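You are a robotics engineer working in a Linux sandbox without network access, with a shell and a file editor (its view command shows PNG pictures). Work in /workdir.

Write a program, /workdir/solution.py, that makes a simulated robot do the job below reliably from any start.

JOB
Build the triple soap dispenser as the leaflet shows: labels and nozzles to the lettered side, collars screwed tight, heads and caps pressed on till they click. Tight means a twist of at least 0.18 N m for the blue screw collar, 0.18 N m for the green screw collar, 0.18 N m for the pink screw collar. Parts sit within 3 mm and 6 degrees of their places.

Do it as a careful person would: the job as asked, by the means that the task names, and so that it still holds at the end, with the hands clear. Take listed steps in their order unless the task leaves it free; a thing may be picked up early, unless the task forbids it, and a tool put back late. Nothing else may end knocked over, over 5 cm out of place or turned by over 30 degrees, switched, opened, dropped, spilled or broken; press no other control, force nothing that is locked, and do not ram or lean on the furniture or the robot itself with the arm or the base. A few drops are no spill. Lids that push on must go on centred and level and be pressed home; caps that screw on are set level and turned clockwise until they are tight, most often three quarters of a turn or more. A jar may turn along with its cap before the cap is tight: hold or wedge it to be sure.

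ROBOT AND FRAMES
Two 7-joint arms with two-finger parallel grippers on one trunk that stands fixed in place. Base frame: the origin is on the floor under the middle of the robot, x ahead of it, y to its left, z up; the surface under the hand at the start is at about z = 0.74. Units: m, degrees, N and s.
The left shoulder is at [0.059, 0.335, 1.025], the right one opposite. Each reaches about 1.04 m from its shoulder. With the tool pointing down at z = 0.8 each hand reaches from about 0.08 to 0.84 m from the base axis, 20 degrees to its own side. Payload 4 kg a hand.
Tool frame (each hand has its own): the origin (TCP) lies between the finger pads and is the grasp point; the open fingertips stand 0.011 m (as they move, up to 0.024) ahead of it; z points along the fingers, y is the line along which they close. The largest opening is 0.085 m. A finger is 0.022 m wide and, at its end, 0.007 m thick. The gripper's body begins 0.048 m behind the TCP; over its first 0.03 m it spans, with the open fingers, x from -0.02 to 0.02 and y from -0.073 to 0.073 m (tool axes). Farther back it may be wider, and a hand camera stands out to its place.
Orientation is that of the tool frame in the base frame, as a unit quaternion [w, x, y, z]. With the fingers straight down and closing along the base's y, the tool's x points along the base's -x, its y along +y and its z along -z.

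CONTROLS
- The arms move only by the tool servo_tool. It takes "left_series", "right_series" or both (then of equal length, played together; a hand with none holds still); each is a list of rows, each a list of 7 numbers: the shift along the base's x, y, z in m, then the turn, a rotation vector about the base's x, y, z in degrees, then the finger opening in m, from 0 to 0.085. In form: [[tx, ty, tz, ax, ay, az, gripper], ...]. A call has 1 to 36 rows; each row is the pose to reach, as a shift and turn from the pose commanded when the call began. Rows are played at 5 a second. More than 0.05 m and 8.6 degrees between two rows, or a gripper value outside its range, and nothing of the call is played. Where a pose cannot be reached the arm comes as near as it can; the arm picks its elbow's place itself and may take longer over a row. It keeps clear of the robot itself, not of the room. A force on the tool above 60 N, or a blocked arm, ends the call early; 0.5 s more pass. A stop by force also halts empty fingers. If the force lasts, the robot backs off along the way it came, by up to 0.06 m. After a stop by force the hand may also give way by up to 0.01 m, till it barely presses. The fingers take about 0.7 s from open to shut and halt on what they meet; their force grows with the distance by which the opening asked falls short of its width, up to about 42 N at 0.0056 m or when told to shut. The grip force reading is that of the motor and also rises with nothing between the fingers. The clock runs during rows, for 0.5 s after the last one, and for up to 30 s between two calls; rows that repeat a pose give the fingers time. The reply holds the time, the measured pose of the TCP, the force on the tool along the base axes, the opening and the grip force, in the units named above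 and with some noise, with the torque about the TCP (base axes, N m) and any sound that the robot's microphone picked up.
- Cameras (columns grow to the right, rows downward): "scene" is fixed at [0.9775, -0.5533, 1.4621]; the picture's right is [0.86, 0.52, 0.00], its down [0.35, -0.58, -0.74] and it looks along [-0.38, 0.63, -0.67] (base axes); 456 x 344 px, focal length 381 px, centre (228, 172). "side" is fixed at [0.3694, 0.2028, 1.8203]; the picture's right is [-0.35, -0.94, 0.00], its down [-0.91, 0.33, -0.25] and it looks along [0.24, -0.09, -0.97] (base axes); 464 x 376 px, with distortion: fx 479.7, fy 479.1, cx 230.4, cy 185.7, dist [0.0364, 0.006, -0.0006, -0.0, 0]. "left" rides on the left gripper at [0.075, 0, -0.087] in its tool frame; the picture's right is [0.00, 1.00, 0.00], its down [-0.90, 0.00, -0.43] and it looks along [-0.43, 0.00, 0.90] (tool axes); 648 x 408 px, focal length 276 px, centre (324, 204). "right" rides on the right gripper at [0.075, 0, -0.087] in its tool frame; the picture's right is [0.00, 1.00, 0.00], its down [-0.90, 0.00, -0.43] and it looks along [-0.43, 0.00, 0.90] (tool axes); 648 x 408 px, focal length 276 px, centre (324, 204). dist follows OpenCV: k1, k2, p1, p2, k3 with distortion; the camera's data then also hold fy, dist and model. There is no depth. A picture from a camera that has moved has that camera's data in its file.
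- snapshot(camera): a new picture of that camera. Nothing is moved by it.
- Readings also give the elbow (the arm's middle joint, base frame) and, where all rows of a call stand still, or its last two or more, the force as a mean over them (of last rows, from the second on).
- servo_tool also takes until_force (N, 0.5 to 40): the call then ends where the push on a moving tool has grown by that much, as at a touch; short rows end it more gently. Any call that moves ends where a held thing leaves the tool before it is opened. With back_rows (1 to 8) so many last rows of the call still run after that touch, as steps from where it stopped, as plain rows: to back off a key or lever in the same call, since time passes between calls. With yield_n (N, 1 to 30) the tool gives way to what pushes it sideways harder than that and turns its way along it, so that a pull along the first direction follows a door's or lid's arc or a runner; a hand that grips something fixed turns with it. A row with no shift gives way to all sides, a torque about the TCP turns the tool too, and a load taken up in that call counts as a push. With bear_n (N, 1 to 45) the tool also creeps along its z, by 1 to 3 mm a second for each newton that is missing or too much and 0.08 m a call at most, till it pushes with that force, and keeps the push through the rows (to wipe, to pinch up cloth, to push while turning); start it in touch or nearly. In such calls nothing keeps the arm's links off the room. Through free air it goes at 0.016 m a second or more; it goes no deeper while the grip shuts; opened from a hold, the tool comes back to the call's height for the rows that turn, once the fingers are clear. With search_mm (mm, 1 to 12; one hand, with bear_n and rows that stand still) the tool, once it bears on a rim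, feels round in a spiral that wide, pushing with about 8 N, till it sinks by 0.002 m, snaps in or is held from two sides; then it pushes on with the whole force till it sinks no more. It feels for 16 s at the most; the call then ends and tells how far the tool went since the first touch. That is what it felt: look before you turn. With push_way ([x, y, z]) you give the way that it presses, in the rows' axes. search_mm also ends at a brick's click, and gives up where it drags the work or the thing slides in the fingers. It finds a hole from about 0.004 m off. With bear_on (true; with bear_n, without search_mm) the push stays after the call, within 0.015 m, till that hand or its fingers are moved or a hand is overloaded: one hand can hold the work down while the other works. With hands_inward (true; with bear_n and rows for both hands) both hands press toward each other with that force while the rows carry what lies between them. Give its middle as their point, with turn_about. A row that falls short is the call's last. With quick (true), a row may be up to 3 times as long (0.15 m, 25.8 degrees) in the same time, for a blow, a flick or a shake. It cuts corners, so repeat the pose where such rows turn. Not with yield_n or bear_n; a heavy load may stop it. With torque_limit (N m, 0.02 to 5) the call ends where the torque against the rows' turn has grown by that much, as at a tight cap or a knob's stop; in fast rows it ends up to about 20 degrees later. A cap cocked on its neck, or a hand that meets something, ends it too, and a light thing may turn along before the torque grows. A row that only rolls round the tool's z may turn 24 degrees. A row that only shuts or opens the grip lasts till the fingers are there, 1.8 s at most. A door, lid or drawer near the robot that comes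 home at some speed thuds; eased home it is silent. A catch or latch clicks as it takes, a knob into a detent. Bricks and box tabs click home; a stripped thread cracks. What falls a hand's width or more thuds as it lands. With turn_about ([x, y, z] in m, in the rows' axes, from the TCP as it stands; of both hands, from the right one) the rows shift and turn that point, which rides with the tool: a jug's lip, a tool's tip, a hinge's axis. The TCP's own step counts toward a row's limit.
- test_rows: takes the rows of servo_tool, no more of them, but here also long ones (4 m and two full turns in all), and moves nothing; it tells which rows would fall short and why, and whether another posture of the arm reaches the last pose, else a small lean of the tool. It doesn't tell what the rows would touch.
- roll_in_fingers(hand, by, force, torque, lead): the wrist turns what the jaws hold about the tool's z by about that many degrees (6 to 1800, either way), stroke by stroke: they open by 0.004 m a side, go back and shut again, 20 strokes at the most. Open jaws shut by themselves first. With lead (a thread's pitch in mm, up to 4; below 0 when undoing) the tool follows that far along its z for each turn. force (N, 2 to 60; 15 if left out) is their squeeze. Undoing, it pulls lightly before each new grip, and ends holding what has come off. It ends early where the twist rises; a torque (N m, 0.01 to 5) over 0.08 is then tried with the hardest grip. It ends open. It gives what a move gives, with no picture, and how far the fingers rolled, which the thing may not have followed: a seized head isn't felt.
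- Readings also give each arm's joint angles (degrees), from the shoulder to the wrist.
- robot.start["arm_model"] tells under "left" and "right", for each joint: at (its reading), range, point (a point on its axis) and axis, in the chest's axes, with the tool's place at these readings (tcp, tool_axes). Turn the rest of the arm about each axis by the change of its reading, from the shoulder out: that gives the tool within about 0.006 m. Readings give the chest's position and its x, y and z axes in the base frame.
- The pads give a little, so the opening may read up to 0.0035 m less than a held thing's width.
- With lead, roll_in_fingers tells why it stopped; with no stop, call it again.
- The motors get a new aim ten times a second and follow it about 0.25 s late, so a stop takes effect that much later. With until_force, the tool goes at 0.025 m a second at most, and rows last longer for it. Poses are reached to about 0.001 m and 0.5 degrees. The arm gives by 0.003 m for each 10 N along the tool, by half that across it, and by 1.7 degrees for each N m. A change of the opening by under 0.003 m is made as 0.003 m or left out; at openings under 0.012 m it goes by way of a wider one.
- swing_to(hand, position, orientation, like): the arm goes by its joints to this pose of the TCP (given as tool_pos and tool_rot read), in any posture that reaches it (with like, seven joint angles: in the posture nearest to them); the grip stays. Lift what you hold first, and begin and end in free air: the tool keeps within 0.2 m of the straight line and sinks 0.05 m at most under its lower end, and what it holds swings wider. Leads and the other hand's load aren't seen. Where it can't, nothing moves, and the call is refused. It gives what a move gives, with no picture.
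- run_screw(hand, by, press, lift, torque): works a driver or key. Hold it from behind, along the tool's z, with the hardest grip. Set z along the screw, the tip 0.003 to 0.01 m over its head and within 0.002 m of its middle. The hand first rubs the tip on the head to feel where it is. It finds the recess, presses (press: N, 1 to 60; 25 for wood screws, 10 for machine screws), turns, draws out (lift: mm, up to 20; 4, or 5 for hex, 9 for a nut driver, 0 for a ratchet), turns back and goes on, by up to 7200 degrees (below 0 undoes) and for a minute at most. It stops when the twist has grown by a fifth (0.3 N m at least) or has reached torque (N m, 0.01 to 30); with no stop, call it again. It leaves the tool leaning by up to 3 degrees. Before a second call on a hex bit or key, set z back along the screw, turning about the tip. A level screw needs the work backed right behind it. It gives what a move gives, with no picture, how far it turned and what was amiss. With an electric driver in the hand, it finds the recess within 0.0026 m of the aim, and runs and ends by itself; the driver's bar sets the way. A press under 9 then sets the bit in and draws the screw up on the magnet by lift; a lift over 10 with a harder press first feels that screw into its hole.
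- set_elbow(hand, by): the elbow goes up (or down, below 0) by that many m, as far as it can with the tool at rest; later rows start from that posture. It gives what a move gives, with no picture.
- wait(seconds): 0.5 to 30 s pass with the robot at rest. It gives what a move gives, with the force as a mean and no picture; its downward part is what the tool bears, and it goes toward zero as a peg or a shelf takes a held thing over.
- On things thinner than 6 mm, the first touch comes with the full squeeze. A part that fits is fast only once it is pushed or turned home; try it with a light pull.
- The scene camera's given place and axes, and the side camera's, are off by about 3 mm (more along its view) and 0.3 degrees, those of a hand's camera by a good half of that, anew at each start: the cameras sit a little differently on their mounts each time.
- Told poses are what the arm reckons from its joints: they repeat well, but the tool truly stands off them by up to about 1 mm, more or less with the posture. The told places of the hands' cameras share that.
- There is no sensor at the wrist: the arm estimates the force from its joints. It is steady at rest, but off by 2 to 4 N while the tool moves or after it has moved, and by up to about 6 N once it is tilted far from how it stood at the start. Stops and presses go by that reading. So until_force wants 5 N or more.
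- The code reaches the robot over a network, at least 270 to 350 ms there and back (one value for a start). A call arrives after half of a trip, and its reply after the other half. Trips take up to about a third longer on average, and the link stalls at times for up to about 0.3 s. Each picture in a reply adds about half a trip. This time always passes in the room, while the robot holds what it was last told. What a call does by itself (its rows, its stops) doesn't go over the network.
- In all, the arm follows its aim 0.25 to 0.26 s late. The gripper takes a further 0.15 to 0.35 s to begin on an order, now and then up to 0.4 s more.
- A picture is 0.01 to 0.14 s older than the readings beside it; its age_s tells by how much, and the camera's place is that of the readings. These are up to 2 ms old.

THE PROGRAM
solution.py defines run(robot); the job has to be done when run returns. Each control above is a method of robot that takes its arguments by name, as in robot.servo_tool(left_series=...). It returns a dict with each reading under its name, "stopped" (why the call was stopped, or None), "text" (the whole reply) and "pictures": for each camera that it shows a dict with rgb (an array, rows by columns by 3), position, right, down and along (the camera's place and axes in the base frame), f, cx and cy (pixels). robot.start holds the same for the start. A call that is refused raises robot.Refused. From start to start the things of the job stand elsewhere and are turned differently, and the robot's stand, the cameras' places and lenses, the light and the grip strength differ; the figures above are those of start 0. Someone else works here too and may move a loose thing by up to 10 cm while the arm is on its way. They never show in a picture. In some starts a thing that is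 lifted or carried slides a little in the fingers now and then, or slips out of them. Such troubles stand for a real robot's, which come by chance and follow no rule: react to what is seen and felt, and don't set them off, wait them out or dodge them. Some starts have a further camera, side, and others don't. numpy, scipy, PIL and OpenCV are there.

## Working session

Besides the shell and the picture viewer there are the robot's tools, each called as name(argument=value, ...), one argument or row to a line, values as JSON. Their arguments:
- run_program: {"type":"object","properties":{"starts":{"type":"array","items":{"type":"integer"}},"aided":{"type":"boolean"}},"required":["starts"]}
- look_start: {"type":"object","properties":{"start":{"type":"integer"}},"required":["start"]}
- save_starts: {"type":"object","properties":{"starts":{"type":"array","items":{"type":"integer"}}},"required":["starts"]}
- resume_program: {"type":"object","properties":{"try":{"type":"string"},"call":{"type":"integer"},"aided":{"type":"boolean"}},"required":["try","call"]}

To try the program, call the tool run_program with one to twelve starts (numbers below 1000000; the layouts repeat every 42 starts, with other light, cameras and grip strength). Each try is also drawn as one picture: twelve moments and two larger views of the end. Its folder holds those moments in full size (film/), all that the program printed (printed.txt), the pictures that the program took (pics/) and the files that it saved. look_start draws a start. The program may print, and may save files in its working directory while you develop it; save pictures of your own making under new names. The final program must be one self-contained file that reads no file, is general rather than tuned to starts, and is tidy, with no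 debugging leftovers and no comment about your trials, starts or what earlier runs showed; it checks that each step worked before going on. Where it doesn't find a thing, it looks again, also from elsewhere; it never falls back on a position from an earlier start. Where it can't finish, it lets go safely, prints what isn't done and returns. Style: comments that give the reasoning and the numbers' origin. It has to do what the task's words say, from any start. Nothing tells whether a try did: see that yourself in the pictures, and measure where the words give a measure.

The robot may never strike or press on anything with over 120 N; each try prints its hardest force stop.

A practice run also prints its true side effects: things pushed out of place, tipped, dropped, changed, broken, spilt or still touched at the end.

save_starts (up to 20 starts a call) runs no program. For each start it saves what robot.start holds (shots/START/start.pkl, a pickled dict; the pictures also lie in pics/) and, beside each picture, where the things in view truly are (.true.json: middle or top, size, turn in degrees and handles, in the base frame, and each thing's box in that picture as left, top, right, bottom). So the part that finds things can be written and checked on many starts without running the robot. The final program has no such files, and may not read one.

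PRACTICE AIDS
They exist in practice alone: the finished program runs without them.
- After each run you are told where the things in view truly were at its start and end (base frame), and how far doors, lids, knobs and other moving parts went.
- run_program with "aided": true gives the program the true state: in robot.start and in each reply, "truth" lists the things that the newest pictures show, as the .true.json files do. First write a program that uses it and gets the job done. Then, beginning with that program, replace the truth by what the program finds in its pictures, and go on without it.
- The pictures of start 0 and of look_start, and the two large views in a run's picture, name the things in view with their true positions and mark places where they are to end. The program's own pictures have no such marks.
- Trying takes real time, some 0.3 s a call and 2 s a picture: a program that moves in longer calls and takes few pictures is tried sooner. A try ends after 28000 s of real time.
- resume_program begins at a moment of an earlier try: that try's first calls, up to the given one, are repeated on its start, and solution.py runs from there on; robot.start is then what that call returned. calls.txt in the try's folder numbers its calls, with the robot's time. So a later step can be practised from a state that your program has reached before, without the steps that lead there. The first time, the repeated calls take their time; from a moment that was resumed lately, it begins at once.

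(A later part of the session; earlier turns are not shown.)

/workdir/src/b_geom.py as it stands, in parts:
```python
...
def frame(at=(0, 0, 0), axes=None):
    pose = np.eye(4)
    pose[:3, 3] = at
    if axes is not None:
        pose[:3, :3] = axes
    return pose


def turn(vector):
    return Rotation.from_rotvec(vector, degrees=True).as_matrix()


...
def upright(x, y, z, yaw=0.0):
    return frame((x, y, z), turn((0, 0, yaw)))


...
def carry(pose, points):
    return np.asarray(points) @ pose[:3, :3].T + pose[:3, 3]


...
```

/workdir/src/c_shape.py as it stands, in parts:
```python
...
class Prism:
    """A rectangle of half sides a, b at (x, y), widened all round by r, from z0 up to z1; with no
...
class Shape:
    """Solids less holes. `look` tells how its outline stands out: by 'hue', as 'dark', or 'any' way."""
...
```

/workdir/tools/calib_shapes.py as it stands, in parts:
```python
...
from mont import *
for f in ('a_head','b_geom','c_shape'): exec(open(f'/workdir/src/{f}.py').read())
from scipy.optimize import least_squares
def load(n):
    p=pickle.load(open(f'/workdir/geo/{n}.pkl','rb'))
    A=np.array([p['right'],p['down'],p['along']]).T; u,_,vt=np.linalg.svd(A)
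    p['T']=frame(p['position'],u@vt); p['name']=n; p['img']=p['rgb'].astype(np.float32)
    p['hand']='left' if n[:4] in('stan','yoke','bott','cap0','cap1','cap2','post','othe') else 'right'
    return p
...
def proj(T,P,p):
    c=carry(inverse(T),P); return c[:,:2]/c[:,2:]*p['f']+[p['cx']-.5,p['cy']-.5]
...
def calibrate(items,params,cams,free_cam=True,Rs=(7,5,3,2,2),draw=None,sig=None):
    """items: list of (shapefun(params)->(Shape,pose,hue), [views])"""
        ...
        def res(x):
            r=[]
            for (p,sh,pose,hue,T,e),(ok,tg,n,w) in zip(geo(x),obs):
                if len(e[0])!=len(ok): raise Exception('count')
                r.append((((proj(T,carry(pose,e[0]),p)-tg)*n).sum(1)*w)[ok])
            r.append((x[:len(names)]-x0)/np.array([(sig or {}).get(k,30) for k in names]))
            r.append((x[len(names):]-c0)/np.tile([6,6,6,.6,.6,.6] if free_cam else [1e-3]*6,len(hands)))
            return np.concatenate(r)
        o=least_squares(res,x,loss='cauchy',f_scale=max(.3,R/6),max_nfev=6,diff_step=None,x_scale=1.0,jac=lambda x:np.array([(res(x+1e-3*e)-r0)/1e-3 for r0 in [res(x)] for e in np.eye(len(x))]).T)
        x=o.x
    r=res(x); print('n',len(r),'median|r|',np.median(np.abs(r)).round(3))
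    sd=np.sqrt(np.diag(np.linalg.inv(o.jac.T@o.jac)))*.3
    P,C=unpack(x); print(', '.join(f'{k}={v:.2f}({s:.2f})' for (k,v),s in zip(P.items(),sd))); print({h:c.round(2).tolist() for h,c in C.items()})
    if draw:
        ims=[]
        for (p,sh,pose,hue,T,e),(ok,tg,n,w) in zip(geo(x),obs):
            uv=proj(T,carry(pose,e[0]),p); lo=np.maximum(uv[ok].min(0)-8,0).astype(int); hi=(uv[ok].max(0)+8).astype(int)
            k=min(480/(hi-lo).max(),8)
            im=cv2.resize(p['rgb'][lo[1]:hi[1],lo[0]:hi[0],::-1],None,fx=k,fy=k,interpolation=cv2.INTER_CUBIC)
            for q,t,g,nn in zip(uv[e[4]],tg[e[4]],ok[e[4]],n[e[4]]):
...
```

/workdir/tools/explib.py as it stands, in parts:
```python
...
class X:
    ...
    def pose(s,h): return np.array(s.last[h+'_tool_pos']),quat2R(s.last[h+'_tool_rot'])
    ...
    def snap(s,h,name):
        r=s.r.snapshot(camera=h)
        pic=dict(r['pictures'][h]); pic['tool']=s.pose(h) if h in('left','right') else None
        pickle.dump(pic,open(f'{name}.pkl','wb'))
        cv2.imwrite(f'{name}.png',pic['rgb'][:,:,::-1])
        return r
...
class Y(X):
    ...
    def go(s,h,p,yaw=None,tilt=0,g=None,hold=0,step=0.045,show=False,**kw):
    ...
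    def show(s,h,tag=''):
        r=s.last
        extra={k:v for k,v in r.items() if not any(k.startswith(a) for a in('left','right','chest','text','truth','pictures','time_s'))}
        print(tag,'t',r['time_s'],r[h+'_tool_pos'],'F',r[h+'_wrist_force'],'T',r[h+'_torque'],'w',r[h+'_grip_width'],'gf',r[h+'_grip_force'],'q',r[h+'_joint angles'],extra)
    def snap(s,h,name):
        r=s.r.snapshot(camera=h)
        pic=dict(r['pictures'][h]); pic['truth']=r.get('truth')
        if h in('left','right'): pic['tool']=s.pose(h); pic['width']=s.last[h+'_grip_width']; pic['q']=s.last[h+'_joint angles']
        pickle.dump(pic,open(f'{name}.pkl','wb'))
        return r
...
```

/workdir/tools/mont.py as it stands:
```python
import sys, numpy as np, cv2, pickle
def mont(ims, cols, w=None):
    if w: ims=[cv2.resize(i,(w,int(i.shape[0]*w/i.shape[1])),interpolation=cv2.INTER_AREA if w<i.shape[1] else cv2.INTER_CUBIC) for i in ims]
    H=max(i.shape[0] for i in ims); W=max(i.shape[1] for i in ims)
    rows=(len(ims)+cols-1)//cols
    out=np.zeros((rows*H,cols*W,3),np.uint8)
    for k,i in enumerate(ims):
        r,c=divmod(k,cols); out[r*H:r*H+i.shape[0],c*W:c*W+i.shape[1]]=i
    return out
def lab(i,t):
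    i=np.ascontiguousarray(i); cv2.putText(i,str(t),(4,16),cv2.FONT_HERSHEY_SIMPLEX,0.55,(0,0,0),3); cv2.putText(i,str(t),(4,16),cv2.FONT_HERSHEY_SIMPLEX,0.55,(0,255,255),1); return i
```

View /workdir/view/a.png

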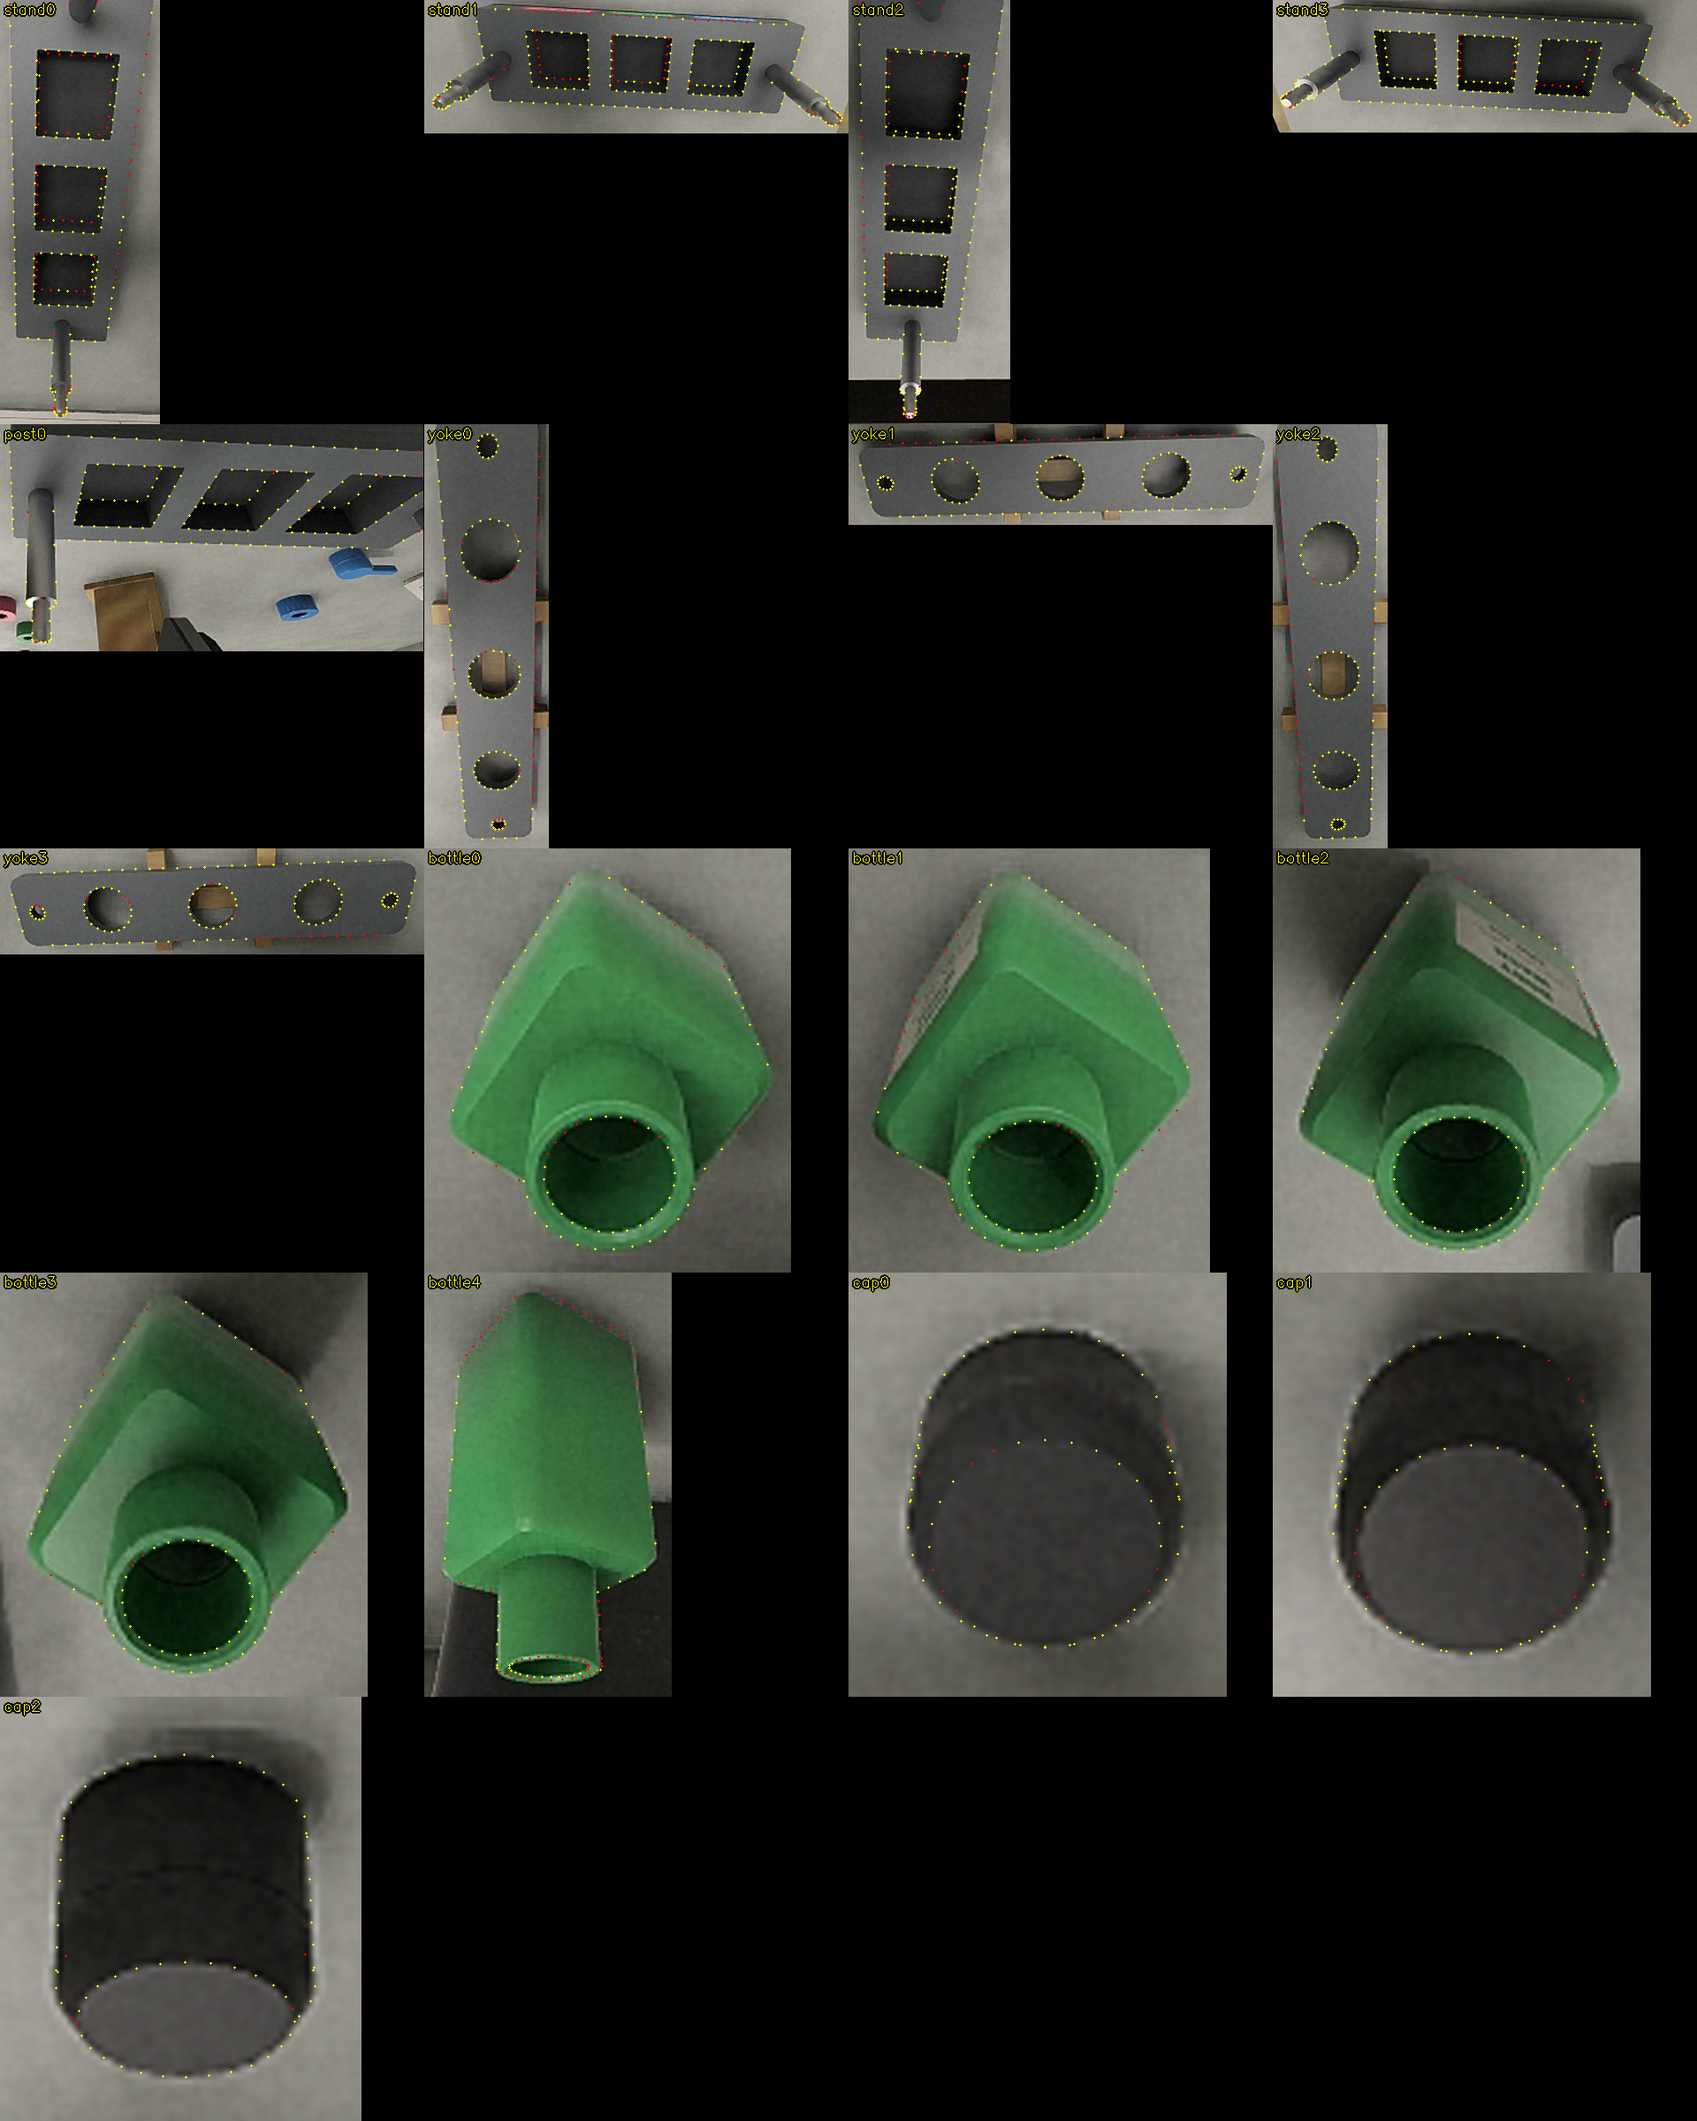

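```bash
cd /workdir; cat > tools/cal2.py <<'EOF'
exec(open('/workdir/tools/calib_shapes.py').read())
def rack(P):
    so=[Prism(0.5,P['rt0'],P['rt'],P['ra']-.5,P['rb']-.5,edges='tb',n=40),Prism(0.5,0,P['rf'],P['fa']-.5,P['fb']-.5,edges='TB',n=40)]
    for k in(-1,1): so.append(Prism(.5,P['rf'],P['rt0'],4,P['rb']-.5,x=k*(P['ra']-5),edges=''))
    for k in(-1,0,1):
        x=k*P['ip']
        so+=[Prism(P['fr'],P['rt'],P['ft'],x=x,edges='t',n=20),Prism(P['ur'],P['ft'],P['ut'],x=x,edges='ts',n=16),Prism(P['sr'],P['ut'],P['st'],x=x,edges='ts',n=12),
             Prism(P['lr'],P['l0'],P['rt0'],x=x,edges='s',n=12),Prism(P['tr'],12,P['l0']-6,x=x,edges='s',n=24)]
    return Shape(so),upright(P['x']/1e3,P['y']/1e3,.74,P['yaw']),np.zeros(3)
def head(P):
    so=[Prism(P['hr'],0,P['hh1'],edges='TBS'),Prism(P['hr2'],P['hh1'],P['hh'],edges='T'),Prism(.5,P['n0'],P['n1'],P['nw']-.5,(P['nl']-8)/2-.5,y=-(P['nl']+8)/2,edges='TB',n=24)]
    return Shape(so,[],'hue'),upright(P['hx']/1e3,P['hy']/1e3,.74,P['hyaw']),np.array([1,-.7,-.3])
def collar(P):
    so=[Prism(P['cr'],0,P['ch'],edges='TBS')]
    return Shape(so,[Prism(P['ci'],0,P['ch']+1e-3,edges='t',n=20)],'hue'),upright(P['cx']/1e3,P['cy']/1e3,.74),np.array([-.5,1,-.5])
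P=dict(x=438,y=-273,yaw=-68,ra=85,rb=24,rt0=82,rt=90,rf=6,fa=85,fb=30,ip=50,fr=13.5,ft=92,ur=7,ut=114,sr=4,st=131,lr=8.5,l0=65,tr=3,
 hx=501-11.9*-1,hy=-444-1.5,hyaw=-97,hr=12,hh1=18,hr2=11,hh=20,n0=11,n1=19,nw=4,nl=36,cx=314,cy=-329,cr=17,ch=18,ci=7.5)
V=lambda s:[load(n) for n in s.split()]
calibrate([(rack,V('rack0 rack1 rack2 rack3 rack4 rack5')),(head,V('head0 head1 head2 head3')),(collar,V('collar0 collar1 collar2'))],P,{'right':np.zeros(6)},Rs=(10,7,5,3,2,2),draw='/workdir/view/a.png')
EOF
python3 tools/cal2.py; python3 -c "
import sys; sys.path.insert(0,'tools')
from mont import *
im=cv2.imread('view/a.png'); cv2.imwrite('view/a.png',im[:1440])
def L(n,g=1): 
    p=pickle.load(open(f'geo/{n}.pkl','rb')); return (255*(p['rgb'][:,:,::-1]/255)**g).astype(np.uint8)
cv2.imwrite('view/b.png',mont([lab(L(f'grip{k}',.6)[170:],k) for k in range(6)]+[cv2.resize(L(n,.6)[200:408,220:430],None,fx=3,fy=3,interpolation=cv2.INTER_CUBIC) for n in ('other0','other4','other1')][:0],3))
cv2.imwrite('view/c.png',mont([cv2.resize(L(n,.6)[200:408,220:430],None,fx=2.3,fy=2.3,interpolation=cv2.INTER_CUBIC) for n in ('other0','other4','other5','other1')],4))
"
```

```text
Traceback (most recent call last):
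  File "/workdir/tools/cal2.py", line 19, in <module>
    calibrate([(rack,V('rack0 rack1 rack2 rack3 rack4 rack5')),(head,V('head0 head1 head2 head3')),(collar,V('collar0 collar1 collar2'))],P,{'right':np.zeros(6)},Rs=(10,7,5,3,2,2),draw='/workdir/view/a.png')
    ~~~~~~~~~^^^^^^^^^^^^^^^^^^^^^^^^^^^^^^^^^^^^^^^^^^^^^^^^^^^^^^^^^^^^^^^^^^^^^^^^^^^^^^^^^^^^^^^^^^^^^^^^^^^^^^^^^^^^^^^^^^^^^^^^^^^^^^^^^^^^^^^^^^^^^^^^^^^^^^^^^^^^^^^^^^^^^^^^^^^^^^^^^^^^^^^^^^^^^^^^^^
  File "<string>", line 63, in calibrate
  File "<string>", line 58, in res
Exception: count
```

View /workdir/view/a.png

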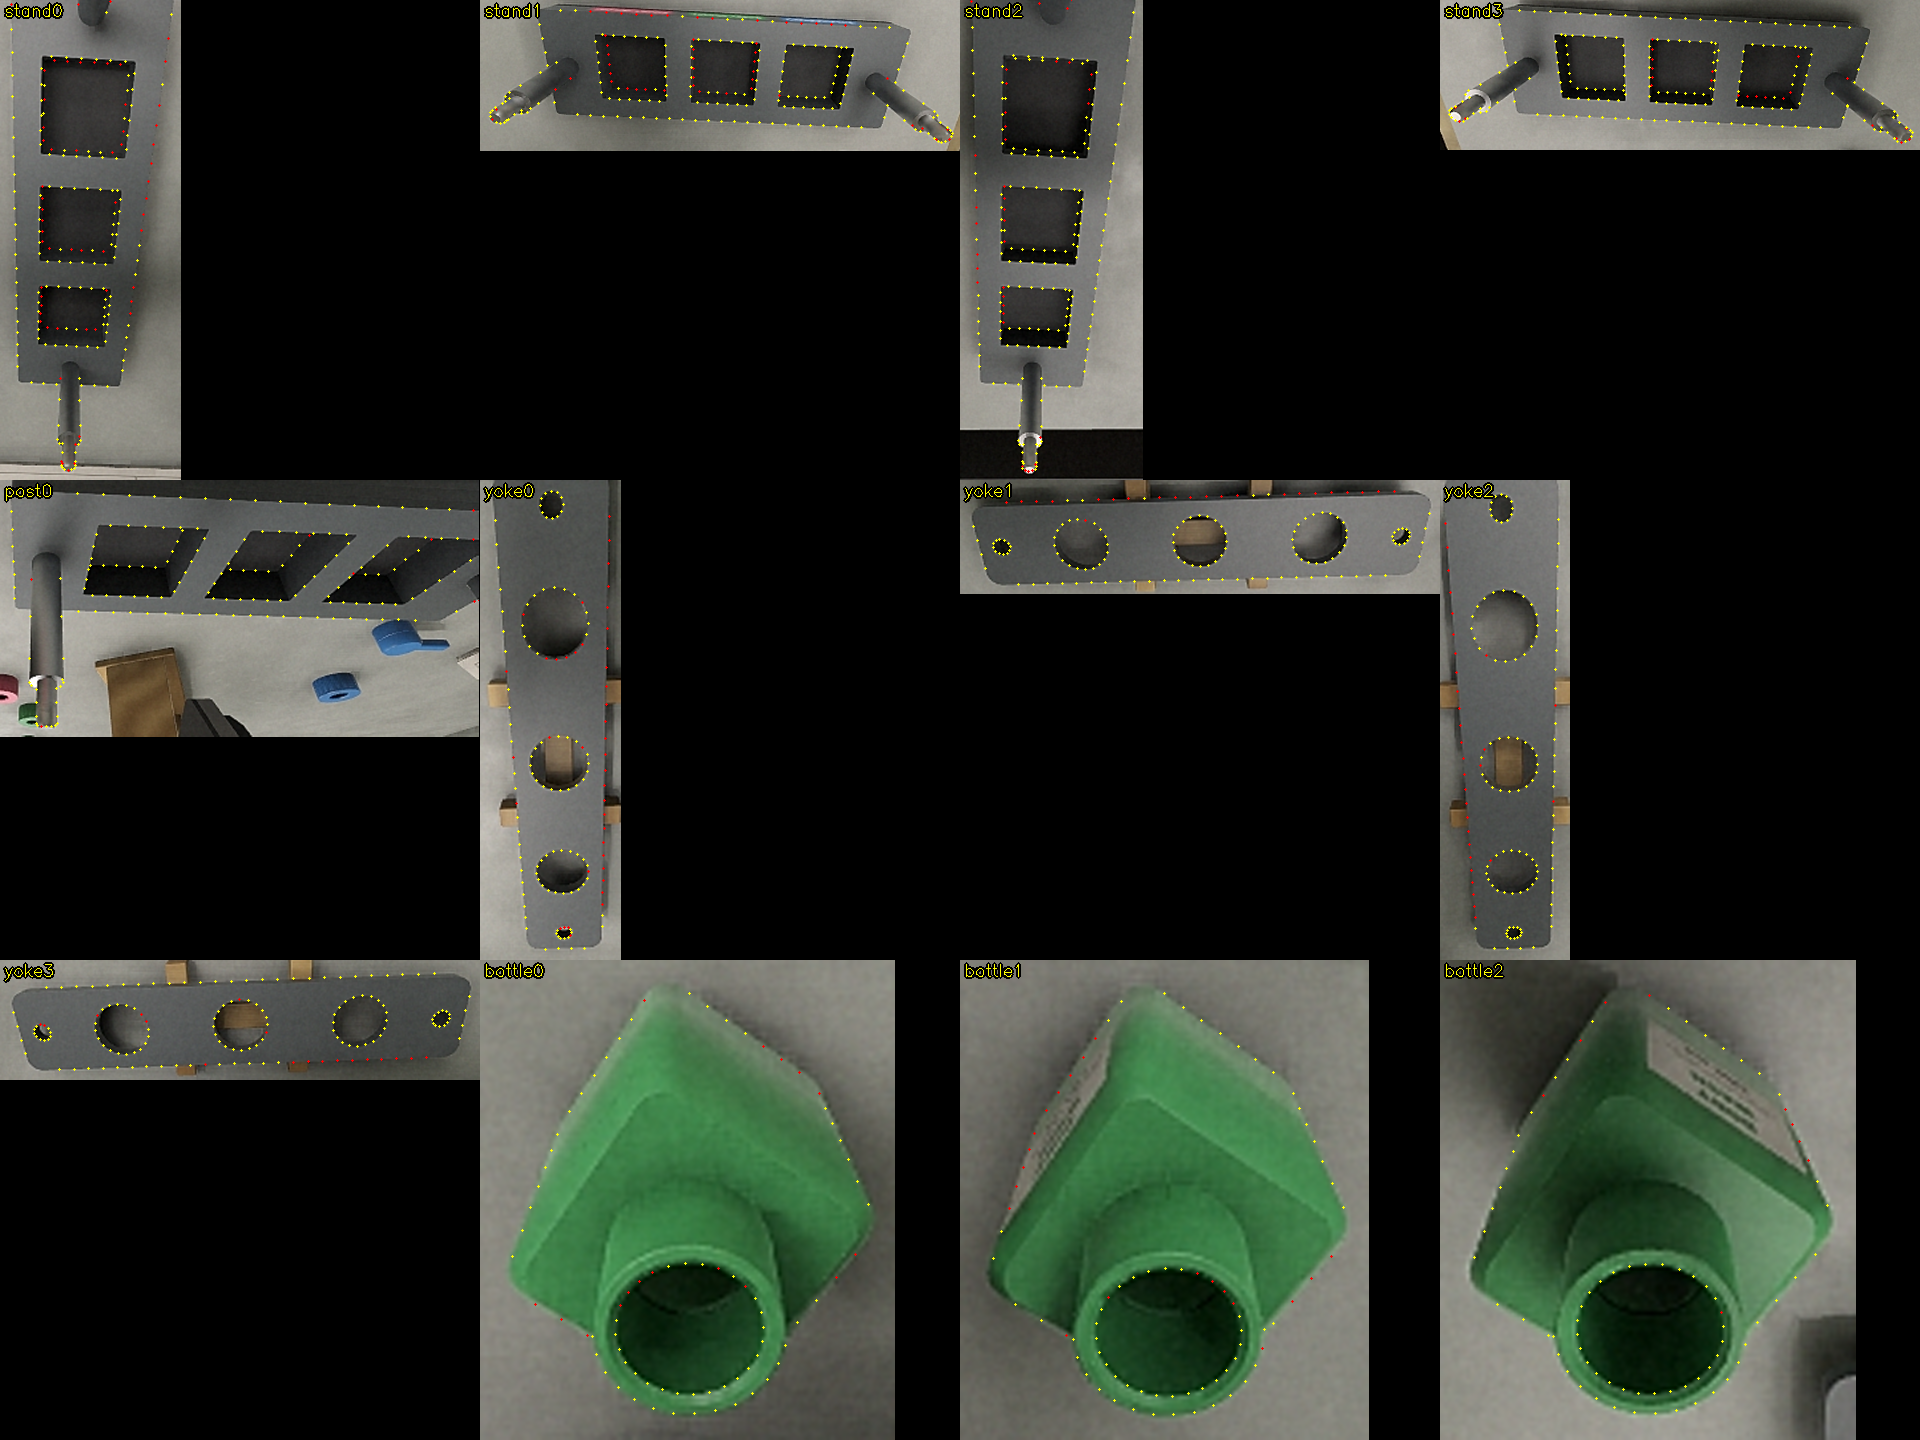

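View /workdir/view/c.png

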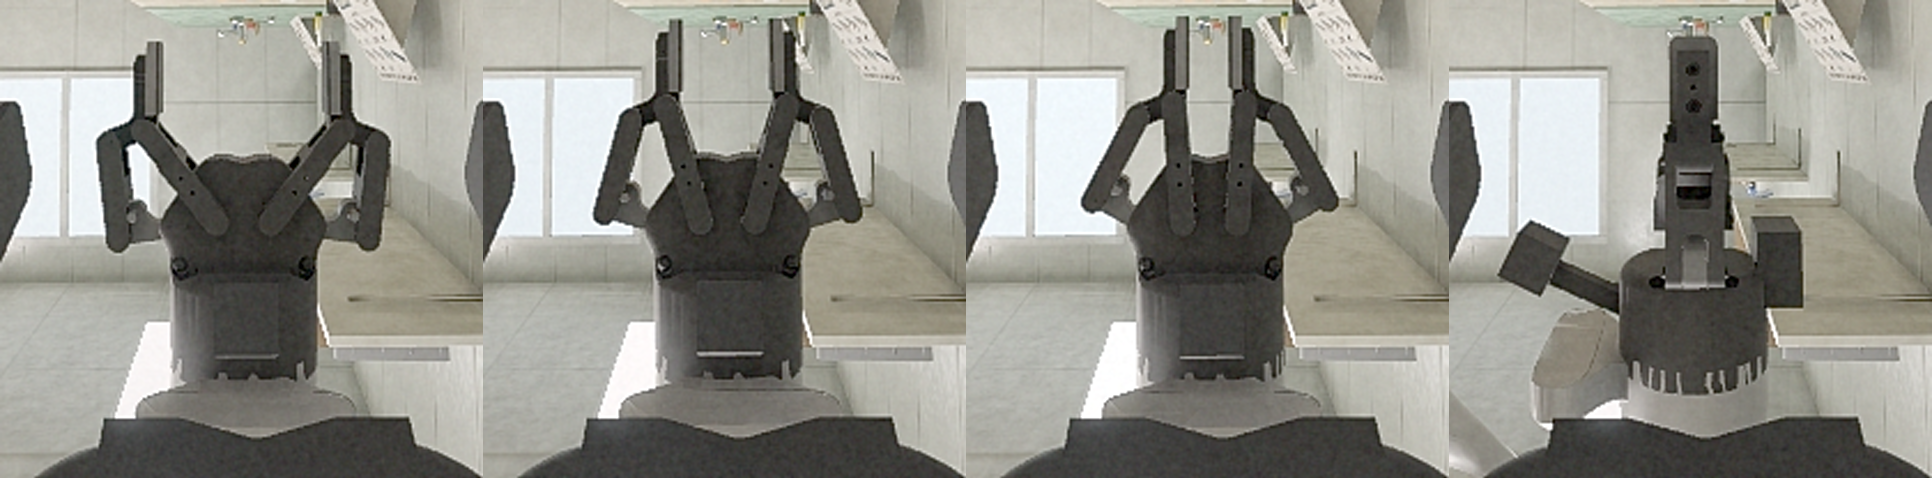

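```bash
cd /workdir; sed -i "s|exec(open(f'/workdir/src/{f}.py').read())|exec(open(f'/workdir/src/{f}.py').read().replace('count = max(1, round(n * span / self.half.sum() / 2))','count = n//4'))|" tools/calib_shapes.py; python3 tools/cal2.py; cat > tools/grip_ortho.py <<'EOF'
exec(open('/workdir/tools/calib_shapes.py').read())
import re
ims=[]
c=np.array([-1.45, 0.5, -1.59, 0.02, -0.11, 0.27])
DOWN=np.diag([-1.,1,-1])
for n,yaw,pl in (('other0',-90,'y'),('other4',-90,'y'),('other5',-90,'y'),('other1',0,'x')):
    p=load(n); T=p['T']@frame(c[:3]/1e3,turn(c[3:]))
    tool=frame((.45,-.2,.95),turn((0,0,yaw))@DOWN)
    k=2.4
    a,z=np.meshgrid(np.arange(-100*k,100*k)/k/1e3,np.arange(-170*k,30*k)/k/1e3)
    P=np.stack([np.full_like(a,0.0),a,z],-1) if pl=='y' else np.stack([a,np.full_like(a,0.0),z],-1)
    uv=proj(T,carry(tool,P.reshape(-1,3)),p).reshape(*a.shape,2).astype(np.float32)
    im=cv2.remap((255*(p['rgb'][:,:,::-1]/255)**.6).astype(np.uint8),uv[...,0],uv[...,1],cv2.INTER_CUBIC)
    o=im.copy()
    for v in range(-100,101,20): cv2.line(o,(int((v+100)*k),0),(int((v+100)*k),999),(0,0,255) if v==0 else (0,255,0),1); cv2.putText(im,str(v),(int((v+100)*k),12),0,.35,(0,0,255))
    for v in range(-160,30,20): cv2.line(o,(0,int((v+170)*k)),(999,int((v+170)*k)),(0,0,255) if v==0 else (0,255,0),1); cv2.putText(im,str(v),(0,int((v+170)*k)),0,.35,(0,0,255))
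    ims.append(cv2.addWeighted(im,.75,o,.25,0))
cv2.imwrite('view/c.png',mont(ims,4))
EOF
python3 tools/grip_ortho.py; python3 -c "
import cv2
im=cv2.imread('view/a.png'); cv2.imwrite('view/a.png',cv2.resize(im,None,fx=.75,fy=.75,interpolation=cv2.INTER_AREA))"
```

```text
n 1839 median|r| 0.669
x=438.05(0.02), y=-272.36(0.03), yaw=-68.11(0.09), ra=84.07(0.33), rb=24.95(0.11), rt0=81.92(0.12), rt=89.58(0.12), rf=6.00(1.16), fa=84.82(0.44), fb=30.22(0.50), ip=49.54(0.19), fr=13.18(0.06), ft=91.66(0.11), ur=6.13(0.04), ut=114.33(0.20), sr=3.38(0.03), st=131.18(0.25), lr=8.50(9.00), l0=65.00(9.00), tr=2.84(0.29), hx=512.41(0.08), hy=-445.00(0.04), hyaw=-97.06(1.20), hr=11.54(0.07), hh1=17.82(0.31), hr2=10.46(0.11), hh=19.59(0.26), n0=11.23(9.01), n1=18.56(7.92), nw=3.52(4.18), nl=35.29(1.17), cx=313.33(0.06), cy=-328.76(0.07), cr=16.92(0.08), ch=17.66(0.22), ci=7.64(0.11)
{'right': [-0.53, 0.04, -1.11, 0.11, -0.48, 0.04]}
```

View /workdir/view/a.png

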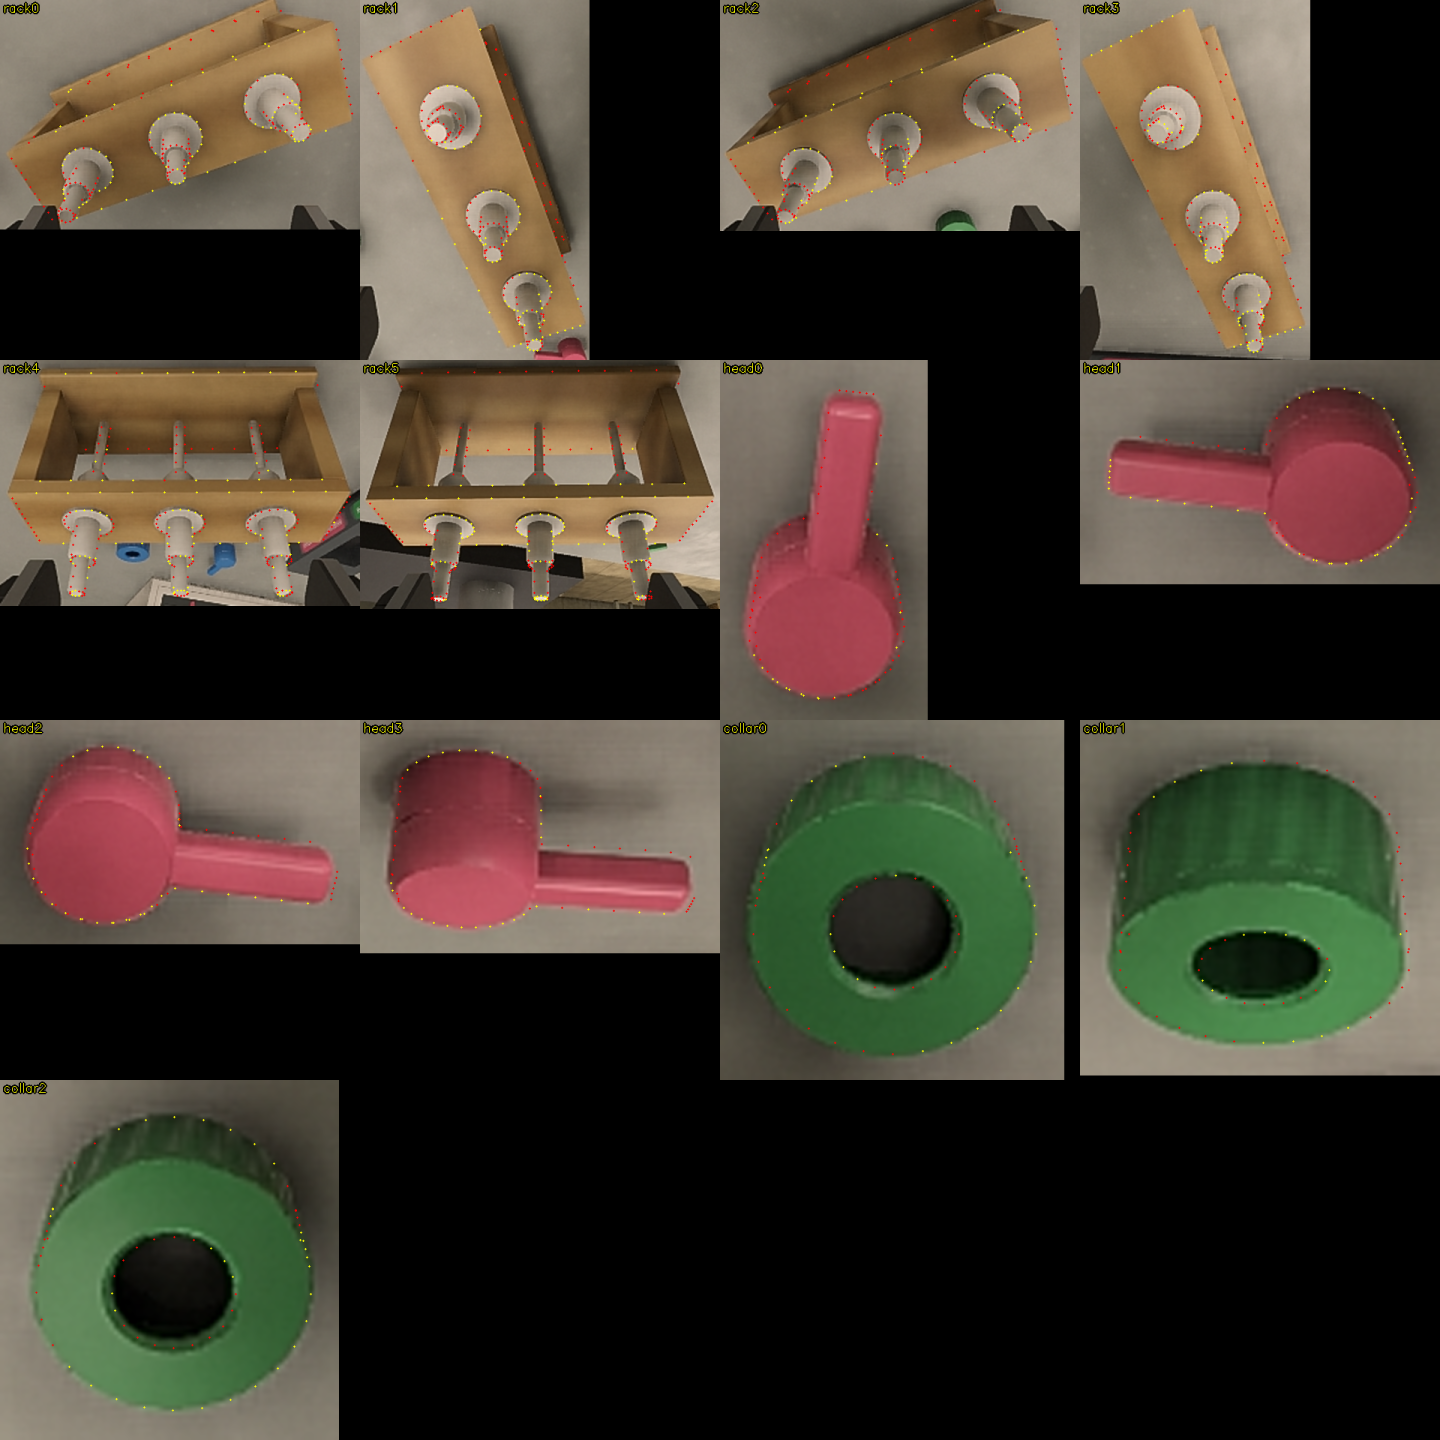

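View /workdir/view/c.png

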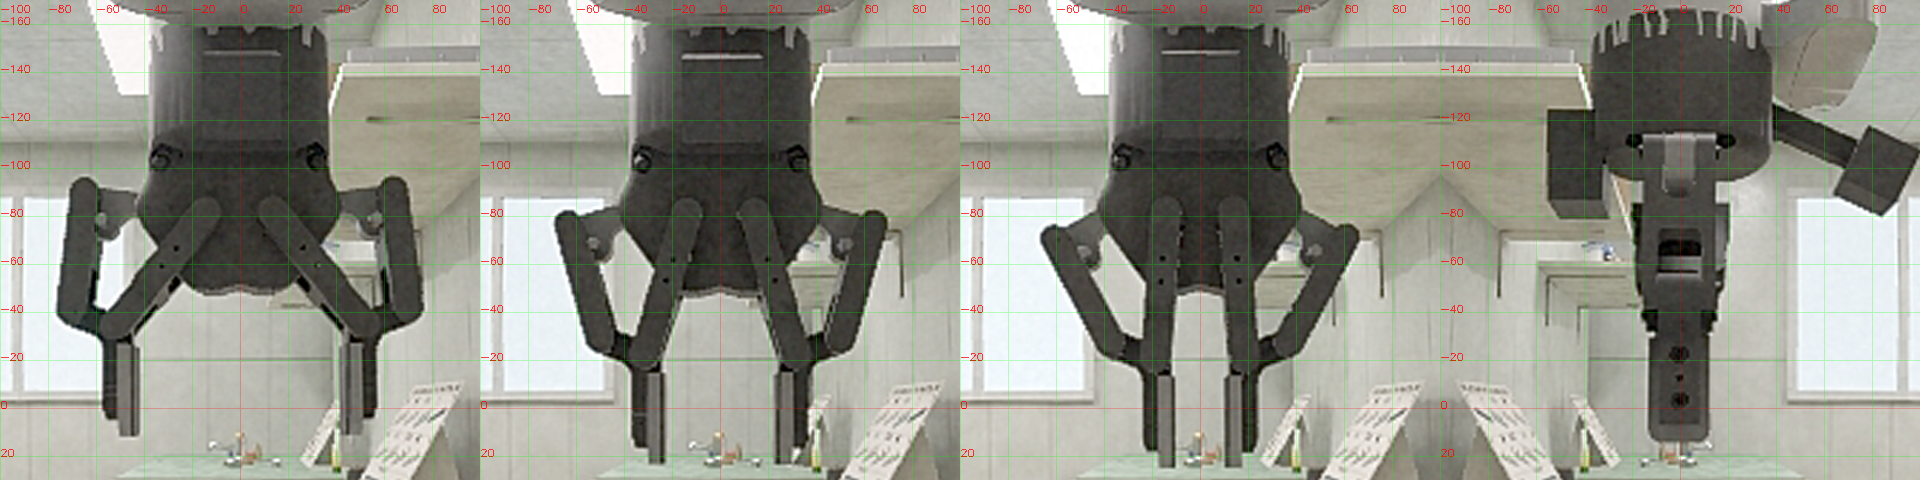

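```bash
cd /workdir; python3 - <<'EOF'
import re
s=open('tools/calib_shapes.py').read()
old=s[s.index("        o=least_squares("):s.index("    r=res(x); print")]
new='''        for it in range(3):
            r0=res(x); J=np.array([(res(x+1e-2*e)-r0)/1e-2 for e in np.eye(len(x))]).T
            J[np.abs(J)>40]=0
            dx=np.zeros(len(x))
            for _ in range(8):
                r=r0+J@dx; w=1/(1+(r/max(.4,R/5))**2); w[-len(x):]=1
                H=J.T@(J*w[:,None]); dx=-np.linalg.solve(H,J.T@(w*r0))
            x=x+dx
'''
s=s.replace(old,new).replace("np.linalg.inv(o.jac.T@o.jac)","np.linalg.inv(H)")
open('tools/calib_shapes.py','w').write(s)
EOF
python3 tools/cal2.py; python3 tools/cal1.py
```

```text
n 1896 median|r| 0.259
x=438.16(0.01), y=-272.30(0.01), yaw=-67.77(0.04), ra=85.14(0.14), rb=25.08(0.04), rt0=81.59(0.07), rt=89.53(0.06), rf=6.77(0.17), fa=84.66(0.17), fb=34.67(0.08), ip=50.12(0.08), fr=13.42(0.03), ft=91.52(0.06), ur=6.77(0.02), ut=114.62(0.09), sr=3.22(0.02), st=131.56(0.11), lr=8.50(9.00), l0=64.98(9.00), tr=2.80(0.04), hx=512.56(0.03), hy=-445.07(0.02), hyaw=-96.85(0.10), hr=11.89(0.03), hh1=16.61(0.16), hr2=10.73(0.05), hh=19.61(0.11), n0=12.99(0.11), n1=17.43(0.14), nw=3.88(0.05), nl=35.87(0.08), cx=313.54(0.02), cy=-328.40(0.03), cr=17.40(0.04), ch=17.06(0.09), ci=7.48(0.03)
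{'right': [-1.46, -0.42, -3.01, -0.01, 0.03, -0.05]}
n 1917 median|r| 0.161
sx=445.15(0.02), sy=-50.83(0.02), syaw=-3.35(0.04), sa=130.25(0.12), sb=40.10(0.09), sr=-208276912989.47(3571062006114.55), sh=29.45(0.11), fl=7.62(0.14), pk=24.67(0.02), pitch=68.10(0.03), px=114.19(0.04), pr=6.93(0.03), ph=93.49(0.13), nr=3.98(0.03), nh=110.52(0.09), yx=480.05(0.02), yy=170.37(0.02), yz=753.74(0.13), yyaw=-88.32(0.04), ya=127.09(0.07), yb=24.06(0.04), yr=15.30(0.02), ypitch=68.00(0.05), ysr=4.78(0.03), ypx=114.08(0.06), bx=560.88(0.02), by=341.77(0.02), byaw=54.55(0.15), ba=23.28(0.05), brc=3.42(0.24), bh=83.26(0.13), bnr=14.09(0.03), bt=111.62(0.08), bir=10.69(0.02), cx=299.52(0.02), cy=245.53(0.03), cr=10.36(0.02), ch1=15.47(0.12), cr2=8.56(0.03), ch=18.87(0.07)
{'left': [-1.4, 0.53, -1.59, 0.03, -0.12, 0.25]}
```

```bash
cd /workdir
cat tools/explib.py > solution.py; cat >> solution.py <<'EOF'
def run(robot):
    x=Y(robot)
    x.go('right',[0.40,-0.5,1.05],-20)
    x.go('left',[0.446,0.0,0.95],87)
    def raw(d,n=1,hold=0,**kw):
        rows=[[*(np.array(d)*k/n/1e3).tolist(),0,0,0,x.g['left']] for k in range(1,n+1)]; rows+=[rows[-1]]*hold
        p0=x.pose('left')[0]; x.last=robot.servo_tool(left_series=rows,**kw)
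        print('cmd',d,'got',((x.pose('left')[0]-p0)*1e3).round(1),'F',x.last['left_wrist_force'],x.last['stopped'])
    raw([0,0,0]);raw([0,0,0],hold=3)
    for d in ([.3,0,0],[.3,0,0],[.3,0,0],[-.3,0,0],[-.3,0,0],[-.3,0,0],[0,.5,0],[0,.5,0],[0,-.5,0],[0,-.5,0],[1,0,0],[-1,0,0],[0,0,-20],[0,0,0],[0,0,-5],[0,0,-5],[0,0,20],[0,0,0],[0,0,-20]): raw(d)
    raw([0,0,-20],4,2); raw([0,0,20],4,2)
    # touch the stand's top
    c=np.array([0.4452,-0.0509]); u=np.array([np.cos(np.radians(-3.35)),np.sin(np.radians(-3.35))])
    w=c+0.034*u
    x.go('left',[*w,0.82],86.65,g=0.0,hold=3,show=True)
    x.go('left',[*w,0.78],step=0.01,until_force=6,show=True); print(x.last['text'])
    x.last=robot.wait(seconds=0.5); x.show('left','wait')
    raw([0,0,0]); raw([0,0,5]); 
    x.go('left',[*w,0.82],g=0.035,hold=3,show=True)
    x.go('left',[*w,0.775],show=True)
    x.go('left',[*w,0.775],g=0.0,hold=3,show=True)
    x.last=robot.wait(seconds=0.5); x.show('left','wait')
    x.go('left',[*w,0.785],show=True)
    x.last=robot.wait(seconds=0.5); x.show('left','wait'); x.snap('scene','s0'); print([t for t in x.last['truth'] if 'stand' in t['name']])
    x.go('left',[*w,0.775],show=True)
    x.go('left',[w[0]-0.07,w[1],0.775],step=0.01,show=True)
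    x.go('left',[w[0]-0.07,w[1],0.775],86.65+33,show=True)
    x.go('left',[w[0]-0.07,w[1],0.775],g=0.035,hold=3,show=True)
    x.go('left',[w[0]-0.07,w[1],0.95],show=True)
EOF
```

```text
(no output)
```

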